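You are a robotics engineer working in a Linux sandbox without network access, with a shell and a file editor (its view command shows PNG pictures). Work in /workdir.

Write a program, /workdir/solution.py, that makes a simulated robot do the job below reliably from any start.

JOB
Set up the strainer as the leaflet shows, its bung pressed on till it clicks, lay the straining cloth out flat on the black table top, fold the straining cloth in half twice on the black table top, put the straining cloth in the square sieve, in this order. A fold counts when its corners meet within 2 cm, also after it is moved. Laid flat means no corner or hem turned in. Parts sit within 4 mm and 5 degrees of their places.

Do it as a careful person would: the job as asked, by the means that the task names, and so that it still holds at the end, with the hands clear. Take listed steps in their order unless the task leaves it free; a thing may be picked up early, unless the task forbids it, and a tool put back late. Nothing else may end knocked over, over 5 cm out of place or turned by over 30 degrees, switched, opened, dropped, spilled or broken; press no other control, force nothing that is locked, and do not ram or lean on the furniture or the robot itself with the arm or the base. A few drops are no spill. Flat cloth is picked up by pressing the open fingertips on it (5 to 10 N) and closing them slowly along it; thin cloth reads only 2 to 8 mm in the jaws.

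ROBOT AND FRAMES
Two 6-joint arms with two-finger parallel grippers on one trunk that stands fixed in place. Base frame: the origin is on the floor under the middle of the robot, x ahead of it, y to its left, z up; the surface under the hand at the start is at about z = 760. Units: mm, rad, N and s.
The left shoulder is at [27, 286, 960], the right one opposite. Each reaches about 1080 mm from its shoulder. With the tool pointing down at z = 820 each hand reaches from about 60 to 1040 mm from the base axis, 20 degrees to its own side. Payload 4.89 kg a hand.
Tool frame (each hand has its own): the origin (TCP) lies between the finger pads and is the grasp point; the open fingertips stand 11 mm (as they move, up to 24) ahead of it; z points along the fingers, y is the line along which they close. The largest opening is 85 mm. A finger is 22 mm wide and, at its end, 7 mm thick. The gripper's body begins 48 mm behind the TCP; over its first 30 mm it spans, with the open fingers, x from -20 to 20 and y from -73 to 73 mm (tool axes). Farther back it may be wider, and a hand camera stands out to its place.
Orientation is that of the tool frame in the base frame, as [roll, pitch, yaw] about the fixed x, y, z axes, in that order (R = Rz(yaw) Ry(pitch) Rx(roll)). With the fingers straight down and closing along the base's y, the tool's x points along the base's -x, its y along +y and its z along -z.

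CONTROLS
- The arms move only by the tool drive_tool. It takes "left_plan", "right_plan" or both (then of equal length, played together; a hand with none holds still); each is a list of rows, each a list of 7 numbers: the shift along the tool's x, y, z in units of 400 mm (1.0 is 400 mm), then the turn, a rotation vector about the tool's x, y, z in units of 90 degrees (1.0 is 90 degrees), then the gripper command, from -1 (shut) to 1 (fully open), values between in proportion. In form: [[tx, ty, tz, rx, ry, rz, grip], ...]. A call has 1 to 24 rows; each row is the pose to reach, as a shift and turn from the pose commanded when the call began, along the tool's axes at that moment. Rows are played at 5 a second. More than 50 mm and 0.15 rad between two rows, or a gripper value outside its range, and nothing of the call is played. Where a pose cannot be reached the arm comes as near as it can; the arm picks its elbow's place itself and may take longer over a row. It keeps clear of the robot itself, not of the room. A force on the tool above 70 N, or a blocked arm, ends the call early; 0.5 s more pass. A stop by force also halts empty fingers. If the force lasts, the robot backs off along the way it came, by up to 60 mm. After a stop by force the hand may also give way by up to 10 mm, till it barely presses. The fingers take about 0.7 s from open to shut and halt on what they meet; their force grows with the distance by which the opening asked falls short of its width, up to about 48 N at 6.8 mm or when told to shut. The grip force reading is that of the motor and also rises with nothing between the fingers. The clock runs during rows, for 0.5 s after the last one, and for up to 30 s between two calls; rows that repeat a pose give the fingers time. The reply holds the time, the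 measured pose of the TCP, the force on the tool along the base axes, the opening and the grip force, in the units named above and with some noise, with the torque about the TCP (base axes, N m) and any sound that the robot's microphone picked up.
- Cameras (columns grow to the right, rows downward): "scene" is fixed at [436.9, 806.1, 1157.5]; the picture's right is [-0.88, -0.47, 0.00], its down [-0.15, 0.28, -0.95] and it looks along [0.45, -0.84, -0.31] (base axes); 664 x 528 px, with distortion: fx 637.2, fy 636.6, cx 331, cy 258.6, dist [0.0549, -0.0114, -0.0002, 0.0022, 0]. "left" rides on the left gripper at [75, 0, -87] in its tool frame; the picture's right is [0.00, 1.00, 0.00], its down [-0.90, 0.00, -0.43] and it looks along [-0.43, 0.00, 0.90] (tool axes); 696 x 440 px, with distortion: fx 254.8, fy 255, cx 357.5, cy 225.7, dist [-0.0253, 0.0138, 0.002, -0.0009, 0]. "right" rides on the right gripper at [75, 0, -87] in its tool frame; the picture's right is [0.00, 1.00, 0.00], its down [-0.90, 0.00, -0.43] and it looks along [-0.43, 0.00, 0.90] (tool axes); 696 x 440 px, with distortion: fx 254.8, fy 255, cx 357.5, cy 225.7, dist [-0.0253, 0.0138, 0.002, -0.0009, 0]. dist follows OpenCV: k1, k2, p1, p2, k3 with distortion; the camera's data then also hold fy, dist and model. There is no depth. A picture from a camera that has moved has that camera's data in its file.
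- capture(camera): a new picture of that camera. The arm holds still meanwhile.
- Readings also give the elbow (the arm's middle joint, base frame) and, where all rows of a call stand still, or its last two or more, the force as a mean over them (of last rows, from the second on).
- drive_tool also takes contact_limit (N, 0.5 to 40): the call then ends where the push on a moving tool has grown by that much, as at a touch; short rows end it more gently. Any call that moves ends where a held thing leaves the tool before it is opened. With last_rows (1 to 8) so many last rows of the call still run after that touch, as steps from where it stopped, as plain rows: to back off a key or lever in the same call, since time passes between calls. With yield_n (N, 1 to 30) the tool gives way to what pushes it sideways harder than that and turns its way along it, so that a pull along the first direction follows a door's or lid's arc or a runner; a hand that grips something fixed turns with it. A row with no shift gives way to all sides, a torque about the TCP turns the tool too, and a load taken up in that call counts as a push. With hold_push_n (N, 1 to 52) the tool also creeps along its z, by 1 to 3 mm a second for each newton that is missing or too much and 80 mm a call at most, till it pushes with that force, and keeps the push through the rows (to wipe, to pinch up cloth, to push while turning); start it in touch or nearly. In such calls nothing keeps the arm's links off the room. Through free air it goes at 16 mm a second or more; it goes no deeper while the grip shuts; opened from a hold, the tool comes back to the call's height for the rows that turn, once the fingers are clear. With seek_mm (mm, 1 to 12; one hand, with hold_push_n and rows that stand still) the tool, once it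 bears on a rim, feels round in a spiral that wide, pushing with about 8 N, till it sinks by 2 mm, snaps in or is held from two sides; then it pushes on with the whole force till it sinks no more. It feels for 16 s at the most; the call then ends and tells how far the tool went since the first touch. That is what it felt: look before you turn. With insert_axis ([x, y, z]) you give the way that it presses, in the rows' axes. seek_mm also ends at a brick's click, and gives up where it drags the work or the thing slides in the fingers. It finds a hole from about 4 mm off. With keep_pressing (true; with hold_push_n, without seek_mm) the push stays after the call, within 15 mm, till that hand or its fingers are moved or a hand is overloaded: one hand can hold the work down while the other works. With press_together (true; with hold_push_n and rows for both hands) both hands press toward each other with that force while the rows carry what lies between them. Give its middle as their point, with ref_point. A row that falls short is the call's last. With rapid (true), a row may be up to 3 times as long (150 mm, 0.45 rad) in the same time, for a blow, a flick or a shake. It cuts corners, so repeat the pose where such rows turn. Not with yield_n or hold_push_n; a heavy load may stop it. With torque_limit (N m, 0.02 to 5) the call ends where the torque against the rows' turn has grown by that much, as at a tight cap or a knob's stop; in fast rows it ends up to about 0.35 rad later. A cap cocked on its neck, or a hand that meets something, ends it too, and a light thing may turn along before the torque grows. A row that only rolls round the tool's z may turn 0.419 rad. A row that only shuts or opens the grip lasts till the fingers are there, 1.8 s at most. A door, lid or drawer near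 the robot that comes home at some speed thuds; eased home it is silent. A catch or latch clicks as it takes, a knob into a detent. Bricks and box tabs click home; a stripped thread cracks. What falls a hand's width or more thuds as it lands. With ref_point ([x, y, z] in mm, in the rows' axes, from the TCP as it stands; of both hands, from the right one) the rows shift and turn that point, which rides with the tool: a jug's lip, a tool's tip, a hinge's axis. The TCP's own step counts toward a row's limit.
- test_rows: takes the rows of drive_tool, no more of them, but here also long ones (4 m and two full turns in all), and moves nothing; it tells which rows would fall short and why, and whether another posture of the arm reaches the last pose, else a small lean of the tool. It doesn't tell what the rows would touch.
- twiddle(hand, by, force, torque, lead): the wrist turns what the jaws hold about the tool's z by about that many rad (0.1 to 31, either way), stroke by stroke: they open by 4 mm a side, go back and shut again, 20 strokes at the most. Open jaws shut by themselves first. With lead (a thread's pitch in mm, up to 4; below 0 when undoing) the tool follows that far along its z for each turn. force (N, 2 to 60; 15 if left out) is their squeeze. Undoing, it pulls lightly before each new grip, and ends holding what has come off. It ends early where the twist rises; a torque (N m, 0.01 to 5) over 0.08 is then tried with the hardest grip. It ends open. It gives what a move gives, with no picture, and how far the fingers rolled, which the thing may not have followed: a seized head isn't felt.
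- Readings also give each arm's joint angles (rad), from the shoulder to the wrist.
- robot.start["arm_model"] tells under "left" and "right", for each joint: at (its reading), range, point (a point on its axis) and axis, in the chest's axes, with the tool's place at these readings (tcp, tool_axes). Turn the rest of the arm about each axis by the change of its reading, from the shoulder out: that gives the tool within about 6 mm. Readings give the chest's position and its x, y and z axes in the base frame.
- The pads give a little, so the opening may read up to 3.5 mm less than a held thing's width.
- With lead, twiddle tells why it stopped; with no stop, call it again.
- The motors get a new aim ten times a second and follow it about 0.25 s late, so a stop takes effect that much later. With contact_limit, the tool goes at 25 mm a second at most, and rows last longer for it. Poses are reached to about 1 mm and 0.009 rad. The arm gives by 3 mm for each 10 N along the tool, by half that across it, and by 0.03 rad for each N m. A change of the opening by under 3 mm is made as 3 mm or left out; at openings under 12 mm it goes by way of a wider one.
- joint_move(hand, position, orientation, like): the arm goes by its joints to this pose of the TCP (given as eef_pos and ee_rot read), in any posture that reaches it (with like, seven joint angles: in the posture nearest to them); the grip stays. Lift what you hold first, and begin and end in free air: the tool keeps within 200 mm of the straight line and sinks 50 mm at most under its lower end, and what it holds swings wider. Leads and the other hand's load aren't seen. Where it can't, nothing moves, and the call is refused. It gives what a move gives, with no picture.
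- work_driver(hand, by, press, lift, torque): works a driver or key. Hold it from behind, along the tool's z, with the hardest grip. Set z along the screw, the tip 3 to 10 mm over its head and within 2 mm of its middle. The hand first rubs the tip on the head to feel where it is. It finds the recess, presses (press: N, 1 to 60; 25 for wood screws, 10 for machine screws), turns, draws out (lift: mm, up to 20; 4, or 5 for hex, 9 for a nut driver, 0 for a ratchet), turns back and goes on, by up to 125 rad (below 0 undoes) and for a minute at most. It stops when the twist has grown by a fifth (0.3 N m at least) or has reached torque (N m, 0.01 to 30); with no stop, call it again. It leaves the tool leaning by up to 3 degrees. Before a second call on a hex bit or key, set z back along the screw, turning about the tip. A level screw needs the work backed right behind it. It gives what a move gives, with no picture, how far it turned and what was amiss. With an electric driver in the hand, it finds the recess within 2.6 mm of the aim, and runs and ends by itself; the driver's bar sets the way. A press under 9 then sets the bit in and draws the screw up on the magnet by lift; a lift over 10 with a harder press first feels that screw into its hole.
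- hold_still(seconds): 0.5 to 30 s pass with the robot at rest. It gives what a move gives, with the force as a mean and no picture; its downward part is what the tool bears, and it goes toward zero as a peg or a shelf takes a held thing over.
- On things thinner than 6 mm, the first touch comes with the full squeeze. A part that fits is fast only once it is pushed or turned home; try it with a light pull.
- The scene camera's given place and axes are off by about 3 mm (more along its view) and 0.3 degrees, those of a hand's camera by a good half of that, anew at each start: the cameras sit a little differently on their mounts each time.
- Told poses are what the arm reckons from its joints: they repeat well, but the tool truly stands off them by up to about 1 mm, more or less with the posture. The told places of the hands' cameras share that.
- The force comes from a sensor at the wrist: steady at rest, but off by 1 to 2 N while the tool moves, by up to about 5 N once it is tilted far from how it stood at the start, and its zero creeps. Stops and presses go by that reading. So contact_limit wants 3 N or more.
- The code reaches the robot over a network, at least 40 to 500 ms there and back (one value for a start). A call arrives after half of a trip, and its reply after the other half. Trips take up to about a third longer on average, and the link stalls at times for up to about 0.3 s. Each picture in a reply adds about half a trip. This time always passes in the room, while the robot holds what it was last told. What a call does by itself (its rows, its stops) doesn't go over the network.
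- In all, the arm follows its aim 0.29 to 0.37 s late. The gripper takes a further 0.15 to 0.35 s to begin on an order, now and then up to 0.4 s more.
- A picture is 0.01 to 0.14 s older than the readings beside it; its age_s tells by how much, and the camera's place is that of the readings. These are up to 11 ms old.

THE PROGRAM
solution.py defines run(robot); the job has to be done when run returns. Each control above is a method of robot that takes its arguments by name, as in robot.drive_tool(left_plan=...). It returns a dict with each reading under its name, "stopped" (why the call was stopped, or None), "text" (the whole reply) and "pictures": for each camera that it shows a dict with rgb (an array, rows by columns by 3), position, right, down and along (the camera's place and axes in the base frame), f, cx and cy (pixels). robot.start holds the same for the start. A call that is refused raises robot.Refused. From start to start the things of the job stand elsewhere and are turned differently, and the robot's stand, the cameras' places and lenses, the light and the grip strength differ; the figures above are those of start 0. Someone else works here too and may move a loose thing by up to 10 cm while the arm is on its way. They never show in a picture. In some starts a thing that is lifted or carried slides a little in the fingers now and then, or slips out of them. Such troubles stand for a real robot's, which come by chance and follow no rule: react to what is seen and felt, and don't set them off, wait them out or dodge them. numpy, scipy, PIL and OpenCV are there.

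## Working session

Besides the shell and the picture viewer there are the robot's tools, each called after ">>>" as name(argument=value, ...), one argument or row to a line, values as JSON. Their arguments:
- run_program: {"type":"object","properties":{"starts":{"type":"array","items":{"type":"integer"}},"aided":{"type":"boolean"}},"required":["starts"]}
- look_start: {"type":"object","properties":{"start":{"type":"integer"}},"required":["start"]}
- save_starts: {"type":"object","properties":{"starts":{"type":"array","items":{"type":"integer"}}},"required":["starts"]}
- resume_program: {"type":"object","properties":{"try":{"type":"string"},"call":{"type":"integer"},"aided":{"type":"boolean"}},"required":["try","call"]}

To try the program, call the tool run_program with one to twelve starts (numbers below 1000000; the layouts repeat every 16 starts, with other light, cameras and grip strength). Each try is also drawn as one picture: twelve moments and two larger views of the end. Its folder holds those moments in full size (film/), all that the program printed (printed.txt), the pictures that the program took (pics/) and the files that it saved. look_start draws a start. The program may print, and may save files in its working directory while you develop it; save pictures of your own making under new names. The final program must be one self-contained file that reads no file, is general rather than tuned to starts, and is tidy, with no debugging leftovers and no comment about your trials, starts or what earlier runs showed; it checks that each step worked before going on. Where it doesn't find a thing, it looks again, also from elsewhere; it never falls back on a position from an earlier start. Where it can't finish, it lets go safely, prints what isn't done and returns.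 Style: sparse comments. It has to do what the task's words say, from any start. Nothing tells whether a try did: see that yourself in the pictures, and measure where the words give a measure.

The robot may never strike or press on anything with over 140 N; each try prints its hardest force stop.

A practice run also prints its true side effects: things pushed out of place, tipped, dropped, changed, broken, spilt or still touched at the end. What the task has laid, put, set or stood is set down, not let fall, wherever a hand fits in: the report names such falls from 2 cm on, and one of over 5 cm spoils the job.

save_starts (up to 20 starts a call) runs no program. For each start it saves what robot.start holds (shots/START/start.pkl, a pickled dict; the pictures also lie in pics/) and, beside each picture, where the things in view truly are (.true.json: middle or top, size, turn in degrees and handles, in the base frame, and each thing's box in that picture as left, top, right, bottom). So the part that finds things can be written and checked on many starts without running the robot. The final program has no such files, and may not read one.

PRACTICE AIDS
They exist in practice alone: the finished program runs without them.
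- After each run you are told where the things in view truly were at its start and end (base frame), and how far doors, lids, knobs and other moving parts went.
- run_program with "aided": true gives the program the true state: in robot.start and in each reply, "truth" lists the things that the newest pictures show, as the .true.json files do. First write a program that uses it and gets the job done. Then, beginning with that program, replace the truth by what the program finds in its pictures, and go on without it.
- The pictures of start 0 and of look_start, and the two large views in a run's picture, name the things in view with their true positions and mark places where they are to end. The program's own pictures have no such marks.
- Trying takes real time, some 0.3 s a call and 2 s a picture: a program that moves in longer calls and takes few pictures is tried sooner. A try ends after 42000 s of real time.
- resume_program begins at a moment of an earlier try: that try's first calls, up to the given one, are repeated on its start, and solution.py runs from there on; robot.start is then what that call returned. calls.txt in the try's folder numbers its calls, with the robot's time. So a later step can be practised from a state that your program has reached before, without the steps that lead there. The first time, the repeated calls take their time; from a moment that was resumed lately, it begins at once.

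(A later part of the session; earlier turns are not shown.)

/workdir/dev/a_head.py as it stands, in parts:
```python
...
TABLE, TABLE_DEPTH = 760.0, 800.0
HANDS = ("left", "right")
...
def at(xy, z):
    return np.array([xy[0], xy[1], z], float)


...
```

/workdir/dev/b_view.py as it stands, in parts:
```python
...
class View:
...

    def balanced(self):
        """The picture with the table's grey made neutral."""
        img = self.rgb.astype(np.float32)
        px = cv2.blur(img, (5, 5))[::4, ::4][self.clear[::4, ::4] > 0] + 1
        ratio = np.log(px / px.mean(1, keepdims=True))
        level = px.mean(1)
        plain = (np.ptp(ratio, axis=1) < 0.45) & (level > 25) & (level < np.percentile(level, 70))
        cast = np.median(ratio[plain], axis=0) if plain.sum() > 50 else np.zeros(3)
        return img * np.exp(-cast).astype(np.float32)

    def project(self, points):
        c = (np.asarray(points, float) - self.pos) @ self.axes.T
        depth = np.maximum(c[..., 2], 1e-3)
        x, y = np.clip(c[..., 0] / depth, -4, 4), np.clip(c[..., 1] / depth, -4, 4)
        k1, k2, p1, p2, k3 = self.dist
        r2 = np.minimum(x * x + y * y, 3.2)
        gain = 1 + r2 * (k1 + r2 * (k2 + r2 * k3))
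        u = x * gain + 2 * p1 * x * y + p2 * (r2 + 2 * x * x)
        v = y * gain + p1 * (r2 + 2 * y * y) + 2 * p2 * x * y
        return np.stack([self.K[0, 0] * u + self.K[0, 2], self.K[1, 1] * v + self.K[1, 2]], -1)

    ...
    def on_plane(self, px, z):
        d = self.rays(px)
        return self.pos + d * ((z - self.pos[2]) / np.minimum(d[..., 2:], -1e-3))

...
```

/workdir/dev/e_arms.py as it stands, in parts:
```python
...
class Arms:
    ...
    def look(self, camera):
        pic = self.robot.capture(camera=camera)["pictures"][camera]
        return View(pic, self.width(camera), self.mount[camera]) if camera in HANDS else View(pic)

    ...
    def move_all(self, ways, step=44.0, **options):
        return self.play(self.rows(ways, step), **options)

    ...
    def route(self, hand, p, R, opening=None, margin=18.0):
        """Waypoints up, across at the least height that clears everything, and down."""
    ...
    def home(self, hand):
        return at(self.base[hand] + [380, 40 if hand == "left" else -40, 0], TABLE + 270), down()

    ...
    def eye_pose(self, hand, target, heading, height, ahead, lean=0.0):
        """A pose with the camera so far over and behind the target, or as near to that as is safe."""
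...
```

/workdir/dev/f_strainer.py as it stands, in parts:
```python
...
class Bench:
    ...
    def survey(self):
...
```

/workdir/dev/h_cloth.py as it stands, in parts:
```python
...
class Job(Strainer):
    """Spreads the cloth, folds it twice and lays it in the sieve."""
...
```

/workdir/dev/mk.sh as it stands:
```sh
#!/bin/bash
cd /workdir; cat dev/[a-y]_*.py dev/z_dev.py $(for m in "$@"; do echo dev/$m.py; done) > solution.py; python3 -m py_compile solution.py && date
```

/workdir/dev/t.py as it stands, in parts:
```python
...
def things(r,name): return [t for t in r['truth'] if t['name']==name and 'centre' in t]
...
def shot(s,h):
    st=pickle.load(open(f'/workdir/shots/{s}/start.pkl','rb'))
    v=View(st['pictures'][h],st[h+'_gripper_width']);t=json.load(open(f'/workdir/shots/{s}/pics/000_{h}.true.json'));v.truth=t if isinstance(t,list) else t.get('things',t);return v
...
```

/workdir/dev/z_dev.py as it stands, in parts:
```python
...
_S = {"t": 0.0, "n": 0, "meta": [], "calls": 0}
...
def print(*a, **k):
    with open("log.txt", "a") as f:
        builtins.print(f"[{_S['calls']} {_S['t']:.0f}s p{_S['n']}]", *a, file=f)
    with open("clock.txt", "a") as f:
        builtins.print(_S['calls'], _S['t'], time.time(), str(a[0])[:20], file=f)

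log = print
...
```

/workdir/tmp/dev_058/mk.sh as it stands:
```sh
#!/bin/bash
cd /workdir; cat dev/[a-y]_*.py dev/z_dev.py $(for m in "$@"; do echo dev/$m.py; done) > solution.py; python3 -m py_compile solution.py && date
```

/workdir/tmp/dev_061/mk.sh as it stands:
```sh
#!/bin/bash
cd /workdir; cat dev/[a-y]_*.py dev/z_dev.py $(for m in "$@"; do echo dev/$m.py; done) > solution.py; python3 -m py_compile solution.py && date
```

```bash
cd /workdir; python3 - <<'E'
s=open('dev/b_view.py').read()
a=s.index('    def balanced');b=s.index('    def project')
s=s[:a]+'''    def balanced(self):
        """The picture with the table's grey made neutral. The black gripper tells roughly which hue that is."""
        img = self.rgb.astype(np.float32)
        px, clear = cv2.blur(img, (5, 5))[::4, ::4] + 1, self.clear[::4, ::4] > 0
        level = px.mean(2)
        ratio = np.log(px / level[..., None])
        cast = np.median(ratio[~clear & (level <= np.percentile(level[~clear], 60))], axis=0)
        for spread in (0.3, 0.2):
            plain = clear & (np.ptp(ratio - cast, axis=2) < spread) & (level > 25) & (level < np.percentile(level[clear], 70))
            cast = np.median(ratio[plain], axis=0) if plain.sum() > 300 else cast
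        return img * np.exp(-cast).astype(np.float32)

'''+s[b:]
open('dev/b_view.py','w').write(s)
E
cat > dev/m21.py <<'E'

def main(robot):
    job = Job(robot); arms = job.arms
    job.survey()
    log("edge", job.table.edge)
    job.cloth = at(job.table.grid.xy[job.table.things["cloth"][0]].mean(0), TABLE)
    pickle.dump(dict(table=job.table.__dict__ | {"grid": None}, pan=job.pan, sieve=None, mount=job.arms.mount), open("state.pkl", "wb"))
    for aim in (job.cloth + [130, 0, 0], np.array([470.0, 90, TABLE])):
        poses = {h: arms.eye_pose(h, aim + [0, s * 115, 0], 0.0, 440, 95) or arms.home(h) for h, s in zip(HANDS, (1, -1))}
        arms.move_all({h: arms.route(h, *pose, 85.0) for h, pose in poses.items()})
        _S["tag"] = "see"
        [arms.look(h) for h in HANDS]
E
dev/mk.sh m21; dev/py <<'E'
for s in SHOTS():
  out=[]
  for h in HANDS:
    v=shot(s,h);t=[t for t in v.truth if t['name']=='straining cloth']
    if not t: continue
    if s==0 and h=='left': print(t[0])
    l,tp,r,b=[int(x) for x in t[0]['box']]
    sm=cv2.GaussianBlur(v.colour,(0,0),2.0);w=(sm[...,:2].mean(2)-sm[...,2])/(sm.mean(2)+10);g=sm.mean(2)
    box=np.zeros(g.shape,bool);box[max(tp,0):b,max(l,0):r]=1;box&=v.clear>0
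    if box.sum()<3000: continue
    cl=box&(g>np.percentile(g[box],75))
    P=v.on_plane(np.dstack(np.indices(g.shape)[::-1]).astype(float),TABLE)
    tab=(P[...,0]>365)&(P[...,0]<480)&(np.abs(P[...,1]-30)<150)&~box&(v.clear>0)&(np.ptp(sm,axis=2)<0.25*g)
    if tab.sum()<500: continue
    gl=tab&(g>np.percentile(g[tab],90))
    out.append((h[0],int(np.median(g[cl])),round(float(np.median(w[cl])),3),int(np.median(g[gl])),round(float(np.median(w[gl])),3)))
  print(s,out)
E
```

```text
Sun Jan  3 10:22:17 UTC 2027
{'name': 'straining cloth', 'centre': [704.0, -49.0, 781.0], 'corners': [[728.0, 11.0, 779.0], [560.0, -20.0, 761.0], [695.0, -150.0, 777.0], [779.0, -68.0, 778.0]], 'top_z': 834.0, 'own_corners': [[677.0, -96.0, 761.0], [776.0, -86.0, 761.0], [753.0, -32.0, 826.0], [560.0, -20.0, 761.0]], 'lies_open': 0.21, 'box': [163, 182, 261, 305]}
0 [('l', 185, 0.035, 126, -0.068), ('r', 202, 0.029, 169, -0.001)]
1 [('l', 178, 0.055, 143, -0.063), ('r', 231, 0.039, 157, 0.006)]
2 [('l', 190, 0.038, 113, -0.065), ('r', 248, -0.04, 224, -0.009)]
3 [('l', 205, 0.033, 144, -0.06), ('r', 235, 0.004, 155, -0.004)]
4 [('l', 175, 0.039, 131, -0.071), ('r', 227, 0.028, 170, 0.001)]
5 [('r', 210, 0.026, 185, -0.008)]
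6 [('l', 167, 0.037, 124, -0.059), ('r', 223, 0.031, 182, -0.009)]
7 [('l', 176, 0.034, 100, -0.056), ('r', 201, 0.023, 149, -0.015)]
8 [('r', 189, 0.032, 143, -0.012)]
9 [('l', 225, 0.036, 156, -0.068), ('r', 187, 0.036, 161, -0.003)]
10 [('l', 158, 0.04, 140, -0.07)]
11 [('l', 168, 0.036, 126, -0.062), ('r', 197, 0.03, 119, 0.003)]
12 [('l', 235, 0.011, 225, -0.072), ('r', 225, -0.011, 132, 0.014)]
13 [('l', 191, 0.046, 138, -0.066), ('r', 192, 0.04, 191, -0.007)]
14 [('l', 192, 0.043, 108, -0.063), ('r', 225, 0.031, 215, -0.001)]
15 [('l', 201, 0.014, 170, -0.075), ('r', 219, 0.002, 217, -0.108)]
32 [('l', 196, 0.037, 149, -0.068), ('r', 197, 0.035, 164, 0.004)]
34 [('l', 169, 0.044, 91, -0.053), ('r', 193, 0.034, 198, -0.009)]
37 [('r', 217, 0.018, 135, 0.002)]
39 [('l', 223, 0.051, 125, -0.069)]
40 [('l', 186, 0.004, 124, -0.087), ('r', 214, 0.009, 132, -0.006)]
44 [('l', 175, 0.053, 111, -0.058), ('r', 207, 0.018, 175, -0.006)]
46 [('r', 232, 0.038, 217, 0.007)]
47 [('l', 156, 0.044, 124, -0.075), ('r', 213, 0.033, 212, -0.052)]
48 [('l', 221, 0.051, 119, -0.052), ('r', 218, 0.049, 209, 0.008)]
49 [('l', 190, 0.041, 148, -0.059), ('r', 194, 0.034, 123, 0.013)]
50 [('l', 178, 0.028, 73, -0.043), ('r', 175, 0.023, 123, -0.003)]
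53 [('l', 179, 0.028, 110, -0.056), ('r', 239, 0.006, 146, 0.007)]
55 [('l', 194, 0.034, 157, -0.068), ('r', 235, 0.048, 113, 0.01)]
56 [('l', 145, 0.02, 80, -0.08), ('r', 212, 0.025, 142, -0.016)]
58 [('l', 143, 0.055, 83, -0.068), ('r', 243, 0.039, 167, -0.0)]
63 [('l', 196, 0.043, 185, -0.048), ('r', 221, 0.016, 211, -0.046)]
66 [('l', 171, 0.041, 88, -0.057), ('r', 214, 0.035, 175, 0.004)]
68 [('l', 184, 0.055, 126, -0.067), ('r', 209, 0.04, 152, 0.006)]
70 [('l', 187, 0.043, 145, -0.072), ('r', 205, 0.037, 151, -0.006)]
111 [('l', 161, 0.051, 146, -0.045), ('r', 207, 0.038, 218, -0.054)]
```

>>> run_program(
  starts=[39,40,48,58],
  aided=true,
)

```text
start 39: the program ran to its end; ended at 38 s after 21 calls; force stops 0; side effects: none; picture: runs/125_start39/film.png
truly, at the start (base frame, mm): straining pan middle [602.0, 342.0, 790.0], turned -81.0 degrees; support bar middle [398.0, -309.0, 781.0], turned -84.0 degrees; support bar middle [443.0, -303.0, 781.0], turned -84.0 degrees; support bar middle [489.0, -298.0, 781.0], turned -84.0 degrees; square sieve middle [668.0, -323.0, 786.0], turned -39.0 degrees; drain bung middle [465.0, 168.0, 772.0], turned 95.0 degrees; straining cloth middle [624.0, -8.0, 778.0], its own corners [[616.0, -38.0, 761.0], [695.0, -56.0, 770.0], [708.0, 47.0, 761.0], [486.0, 25.0, 761.0]], 33% lying open; black table top top [625.0, 50.0, 760.0], turned 0.0 degrees; square sieve top [668.0, -323.0, 772.0], turned -39.0 degrees; sieve board middle [565.0, -290.0, 768.0], turned -84.0 degrees; strainer leaflet middle [923.0, 137.0, 893.0], turned -93.0 degrees
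truly, at the end (base frame, mm): straining pan middle [602.0, 342.0, 790.0], turned -81.0 degrees; support bar middle [398.0, -309.0, 781.0], turned -84.0 degrees; support bar middle [443.0, -303.0, 781.0], turned -84.0 degrees; support bar middle [489.0, -298.0, 781.0], turned -84.0 degrees; square sieve middle [668.0, -323.0, 786.0], turned -39.0 degrees; drain bung middle [465.0, 168.0, 772.0], turned 95.0 degrees; straining cloth middle [624.0, -8.0, 778.0], its own corners [[616.0, -38.0, 761.0], [695.0, -56.0, 770.0], [708.0, 47.0, 761.0], [486.0, 25.0, 761.0]], 33% lying open; black table top top [625.0, 50.0, 760.0], turned 0.0 degrees; square sieve top [668.0, -323.0, 772.0], turned -39.0 degrees

start 40: the program ran to its end; ended at 25 s after 18 calls; force stops 0; side effects: none; picture: runs/125_start40/film.png
truly, at the start (base frame, mm): straining pan middle [561.0, 418.0, 790.0], turned 4.0 degrees; support bar middle [382.0, -289.0, 781.0], turned -72.0 degrees; support bar middle [426.0, -275.0, 781.0], turned -72.0 degrees; support bar middle [470.0, -261.0, 781.0], turned -72.0 degrees; square sieve middle [809.0, -303.0, 784.0], turned 104.0 degrees; drain bung middle [433.0, 184.0, 772.0], turned 74.0 degrees; straining cloth middle [642.0, 58.0, 776.0], its own corners [[602.0, 45.0, 761.0], [681.0, -63.0, 770.0], [753.0, 56.0, 761.0], [528.0, 172.0, 761.0]], 37% lying open; black table top top [625.0, 100.0, 760.0], turned 0.0 degrees; square sieve top [808.0, -303.0, 770.0], turned 104.0 degrees; sieve board middle [542.0, -237.0, 768.0], turned -72.0 degrees; aluminium guide bar middle [650.0, 630.0, 769.0], turned -2.0 degrees
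truly, at the end (base frame, mm): straining pan middle [561.0, 418.0, 790.0], turned 4.0 degrees; support bar middle [382.0, -289.0, 781.0], turned -72.0 degrees; support bar middle [426.0, -275.0, 781.0], turned -72.0 degrees; support bar middle [470.0, -261.0, 781.0], turned -72.0 degrees; square sieve middle [809.0, -303.0, 784.0], turned 104.0 degrees; drain bung middle [433.0, 184.0, 772.0], turned 74.0 degrees; straining cloth middle [642.0, 58.0, 776.0], its own corners [[602.0, 45.0, 761.0], [681.0, -63.0, 770.0], [753.0, 56.0, 761.0], [528.0, 172.0, 761.0]], 37% lying open; black table top top [625.0, 100.0, 760.0], turned 0.0 degrees; square sieve top [808.0, -303.0, 770.0], turned 104.0 degrees; sieve board middle [542.0, -237.0, 768.0], turned -72.0 degrees
<run_path>.Mishap: the table, the pan, the board or the leaflet can't be seen

start 48: the program ran to its end; ended at 36 s after 21 calls; force stops 0; side effects: none; picture: runs/125_start48/film.png
truly, at the start (base frame, mm): straining pan middle [820.0, 320.0, 790.0], turned 2.0 degrees; support bar middle [642.0, -408.0, 781.0], turned -94.0 degrees; support bar middle [688.0, -412.0, 781.0], turned -94.0 degrees; support bar middle [734.0, -415.0, 781.0], turned -94.0 degrees; square sieve middle [981.0, -441.0, 786.0], turned -36.0 degrees; drain bung middle [611.0, 17.0, 772.0], turned -37.0 degrees; straining cloth middle [704.0, -49.0, 781.0], its own corners [[677.0, -96.0, 761.0], [776.0, -86.0, 761.0], [753.0, -32.0, 826.0], [560.0, -20.0, 761.0]], 21% lying open; black table top top [775.0, 0.0, 760.0], turned 0.0 degrees; square sieve top [981.0, -441.0, 772.0], turned -36.0 degrees
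truly, at the end (base frame, mm): straining pan middle [820.0, 320.0, 790.0], turned 2.0 degrees; support bar middle [642.0, -408.0, 781.0], turned -94.0 degrees; support bar middle [688.0, -412.0, 781.0], turned -94.0 degrees; support bar middle [734.0, -415.0, 781.0], turned -94.0 degrees; square sieve middle [981.0, -441.0, 786.0], turned -36.0 degrees; drain bung middle [611.0, 17.0, 772.0], turned -37.0 degrees; straining cloth middle [704.0, -49.0, 781.0], its own corners [[677.0, -96.0, 761.0], [776.0, -86.0, 761.0], [753.0, -32.0, 826.0], [560.0, -20.0, 761.0]], 21% lying open; black table top top [775.0, 0.0, 760.0], turned 0.0 degrees; square sieve top [981.0, -441.0, 772.0], turned -36.0 degrees

start 58: the program ran to its end; ended at 38 s after 21 calls; force stops 0; side effects: none; picture: runs/125_start58/film.png
truly, at the start (base frame, mm): straining pan middle [518.0, 347.0, 790.0], turned 6.0 degrees; support bar middle [401.0, -375.0, 781.0], turned -80.0 degrees; support bar middle [446.0, -367.0, 781.0], turned -80.0 degrees; support bar middle [491.0, -358.0, 781.0], turned -80.0 degrees; square sieve middle [719.0, -381.0, 786.0], turned -30.0 degrees; drain bung middle [409.0, 85.0, 772.0], turned 19.0 degrees; straining cloth middle [664.0, 48.0, 779.0], its own corners [[634.0, 30.0, 761.0], [719.0, 2.0, 761.0], [773.0, 80.0, 761.0], [589.0, 144.0, 761.0]], 27% lying open; black table top top [625.0, 100.0, 760.0], turned 0.0 degrees; square sieve top [719.0, -381.0, 772.0], turned -30.0 degrees; sieve board middle [566.0, -345.0, 768.0], turned -80.0 degrees; aluminium guide bar middle [650.0, 630.0, 769.0], turned -2.0 degrees; strainer leaflet middle [868.0, 82.0, 893.0], turned -94.0 degrees
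truly, at the end (base frame, mm): straining pan middle [518.0, 347.0, 790.0], turned 6.0 degrees; support bar middle [401.0, -375.0, 781.0], turned -80.0 degrees; support bar middle [446.0, -367.0, 781.0], turned -80.0 degrees; support bar middle [491.0, -358.0, 781.0], turned -80.0 degrees; square sieve middle [719.0, -381.0, 786.0], turned -30.0 degrees; drain bung middle [409.0, 85.0, 772.0], turned 19.0 degrees; straining cloth middle [664.0, 48.0, 779.0], its own corners [[634.0, 30.0, 761.0], [719.0, 2.0, 761.0], [773.0, 80.0, 761.0], [589.0, 144.0, 761.0]], 27% lying open; black table top top [625.0, 100.0, 760.0], turned 0.0 degrees; square sieve top [719.0, -381.0, 772.0], turned -30.0 degrees
```

```bash
cd /workdir && ls && wc -l dev/*.py | tail -40 && cat dev/mk.sh && cat dev/t.py | head -120
```

```text
__pycache__
dev
pics
runs
shots
solution.py
start0
tmp
   154 dev/exp1.py
   744 dev/f_strainer.py
     5 dev/final.py
    21 dev/free.py
   127 dev/g_outline.py
   844 dev/h_cloth.py
    28 dev/hang.py
     4 dev/m1.py
    16 dev/m10.py
    39 dev/m11.py
    16 dev/m12.py
    36 dev/m13.py
     8 dev/m14.py
    29 dev/m15.py
    24 dev/m16.py
    27 dev/m17.py
    14 dev/m18.py
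    34 dev/m19.py
    13 dev/m2.py
    11 dev/m20.py
    12 dev/m21.py
    24 dev/m3.py
    45 dev/m4.py
    39 dev/m5.py
    18 dev/m6.py
    22 dev/m7.py
     2 dev/m8.py
     8 dev/m9.py
    15 dev/mont.py
    53 dev/old_exp0.py
    26 dev/st.py
    12 dev/stdata.py
   170 dev/t.py
     3 dev/v1.py
     1 dev/v2.py
     1 dev/v3.py
    62 dev/x.py
    15 dev/y_run.py
   101 dev/z_dev.py
  3935 total
#!/bin/bash
cd /workdir; cat dev/[a-y]_*.py dev/z_dev.py $(for m in "$@"; do echo dev/$m.py; done) > solution.py; python3 -m py_compile solution.py && date
import sys,glob,json,pickle,time
sys.path.insert(0,'/workdir/dev')
for _f in sorted(glob.glob('/workdir/dev/[a-y]_*.py')): exec(compile(open(_f).read(),_f,'exec'))
from mont import mont
_S={}
np.set_printoptions(precision=2,suppress=True,linewidth=200)
def load(f,mount=None,opening=85):
    d=pickle.load(open(f,'rb'))
    pic,r=d[0],d[1]
    if len(d)>2:
        opening=d[2]
        if mount is None: mount=d[3]
    v=View(pic,None if pic['rgb'].shape[0]==528 else opening,mount);v.reply=r
    return v
def things(r,name): return [t for t in r['truth'] if t['name']==name and 'centre' in t]
def bgr(v): return v.rgb[...,::-1].copy()
def dots(im,px,col=(0,0,255),r=1):
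    for p in np.atleast_2d(px):
        if np.isfinite(p).all(): cv2.circle(im,(int(p[0]*16),int(p[1]*16)),r*16,col,-1,cv2.LINE_AA,4)
    return im
class Run:
    def __init__(s,d):
        s.d=d if '/' in d else glob.glob(f'/workdir/runs/{d}')[0]
        s.meta=pickle.load(open(s.d+'/meta.pkl','rb'));s.files=sorted(glob.glob(s.d+'/pics/*.png'),key=lambda f:int(f.split('/')[-1].split('_')[0]))[-len(s.meta):]
    def __len__(s): return len(s.meta)
    def __getitem__(s,n):
        n=n-1 if n>0 else n
        m=s.meta[n];pic=dict(m['pic']);pic['rgb']=cv2.imread(s.files[n])[...,::-1]
        v=View(pic,m['opening'],m['mount']);v.meta=m;v.truth=m['truth'];return v
    def show(s,ns,out='/workdir/tmp/a.png',cols=3,scale=.7):
        ims=[]
        for n in ns:
            im=cv2.imread(s.files[n-1 if n>0 else n]);cv2.putText(im,f'p{n}',(5,22),0,.8,(0,255,255),2);ims.append(im)
        mont(ims,out,cols,scale)
def topview(v,c,half=230,step=1.6,z=762):
    g=Grid((c[0]-half,c[1]-half),(c[0]+half,c[1]+half),step)
    im=np.ascontiguousarray(v.sample(v.rgb,g.plane(z))[::-1,::-1,::-1])
    to=lambda xy:(np.array(g.shape)-1-g.cell(xy))[...,::-1]
    return im,to
def sheet(pattern,tags,out='/workdir/tmp/a.png',cols=6,half=230,step=1.8,centre=None):
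    ims=[]
    runs=sorted(glob.glob('/workdir/runs/'+pattern),key=lambda d:(d.split('/')[-1][:3],int(d.split('start')[-1])))
    for tag in tags:
        for d in runs:
            r=Run(d)
            for n,m in enumerate(r.meta):
                if m.get('tag')==tag:
                    v=r[n+1];t=[t for t in (v.truth or []) if t['name']=='straining cloth']
                    if m['cam']=='scene':
                        c=v.project(np.array(t[0]['centre'])).astype(int);s=int(half/step)
                        im=cv2.getRectSubPix(bgr(v),(2*s,2*s),(float(c[0]),float(c[1])))
                    else:
                        im,to=topview(v,t[0]['centre'] if t else centre,half,step)
                        for i,k in enumerate(t[0]['own_corners'] if t else []):
                            p=to(v.on_plane(v.project(np.array(k)),762));dots(im,p,(0,0,255),2);cv2.putText(im,str(i),(int(p[0])+3,int(p[1])-3),0,.45,(255,0,0),1)
                    cv2.putText(im,f"{d.split('start')[-1]} {tag} p{n+1}",(3,14),0,.45,(0,255,255),1);ims.append(im)
    mont(ims,out,cols,1)
def table_of(r):
    views=[r[n] for n in range(1,5)]
    b=Bench.__new__(Bench);b.table=Table();t=b.table
    pan=search_pan(views);t.find_top(views);t.find_board(views);t.find_leaflet(views);b.set_pan(pan);t.trim_top()
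    return t
def cloth_truth(v):
    t=[t for t in (v.truth or []) if t['name']=='straining cloth']
    return t[0] if t else None
def story(d,out='/workdir/tmp/a.png',cols=6,step=2.2,first=1,half=250,ret=False):
    r=Run(d);ims=[];last=None
    for n,m in enumerate(r.meta):
        if n+1<first or not m.get('tag'): continue
        v=r[n+1];t=cloth_truth(v)
        if t is None: continue
        im,to=topview(v,t['centre'],half,step)
        for i,k in enumerate(t['own_corners']):
            p=to(v.on_plane(v.project(np.array(k)),762));dots(im,p,(0,0,255),2);cv2.putText(im,str(i),(int(p[0])+3,int(p[1])-3),0,.45,(255,0,0),1)
        cv2.putText(im,f"{d.split('start')[-1]} {m['tag']} p{n+1} {t['lies_open']}",(3,14),0,.45,(0,255,255),1);ims.append(im)
    if ret: return ims
    mont(ims,out,cols,1)
def stories(run,starts,cols=9,step=2.6,half=220,out='/workdir/tmp/a.png'):
    ims=[]
    for s in starts:
        r=Run(f'{run}_start{s}');a=[];last=None
        for n,m in enumerate(r.meta):
            if m.get('tag') not in ('see','sieve'): continue
            v=r[n+1];t=cloth_truth(v)
            if t is None: continue
            K=np.array(t['own_corners'])
            if last is not None and np.abs(K-last).max()<4: continue
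            last=K
            im,to=topview(v,t['centre'],half,step)
            for i,k in enumerate(K):
                p=to(v.on_plane(v.project(k),762));dots(im,p,(0,0,255),2);cv2.putText(im,str(i),(int(p[0])+3,int(p[1])-3),0,.4,(255,0,0),1)
            cv2.putText(im,f"{s} p{n+2} {t['lies_open']}",(3,12),0,.4,(0,255,255),1);a.append(im)
        if a: ims+=a+[np.zeros_like(a[0])]*((-len(a))%cols)
    mont(ims,out,cols,1)
import os
def fake_job(d):
    """A Job with the table of a run, and a robot that only records."""
    r=Run(d);st=pickle.load(open(r.d+'/state.pkl','rb')) if os.path.exists(r.d+'/state.pkl') else None
    class Rb:
        class Refused(Exception): pass
        start=dict(r.meta[-1]['now'],arm_model={"left": {"point": [[60, 420, 0]]}, "right": {"point": [[60, -420, 0]]}})
        def test_rows(s,**k): return {'text':''}
    job=Job(Rb())
    if st:
        job.table.__dict__.update(st['table']|{'grid':job.table.grid});job.pan,job.sieve=st['pan'],st['sieve'];job.table.edge=job.table.grid.xy[job.table.top][:,0].min()-4
    return r,job
def flats(runs,lo=0.9,hi=2):
    for d in runs:
        r,job=fake_job(d)
        if job.sieve is None: continue
        for n,m in enumerate(r.meta):
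            if m.get('tag')=='see' and m['cam']=='left' and n+1<len(r):
                t=cloth_truth(r[n+1])
                if t and lo<t['lies_open']<hi:
                    job.cloth=at(t['centre'],TABLE);o=job.outline_in([r[n+1],r[n+2]])
                    if o: yield d,n+1,r,job,o,t
def crops(d,ns=None,size=240,out='/workdir/tmp/a.png',cols=4,px=340):
    r=Run(d);ims=[]
    for n in ns or range(1,len(r)+1):
        v=r[n];t=cloth_truth(v)
```

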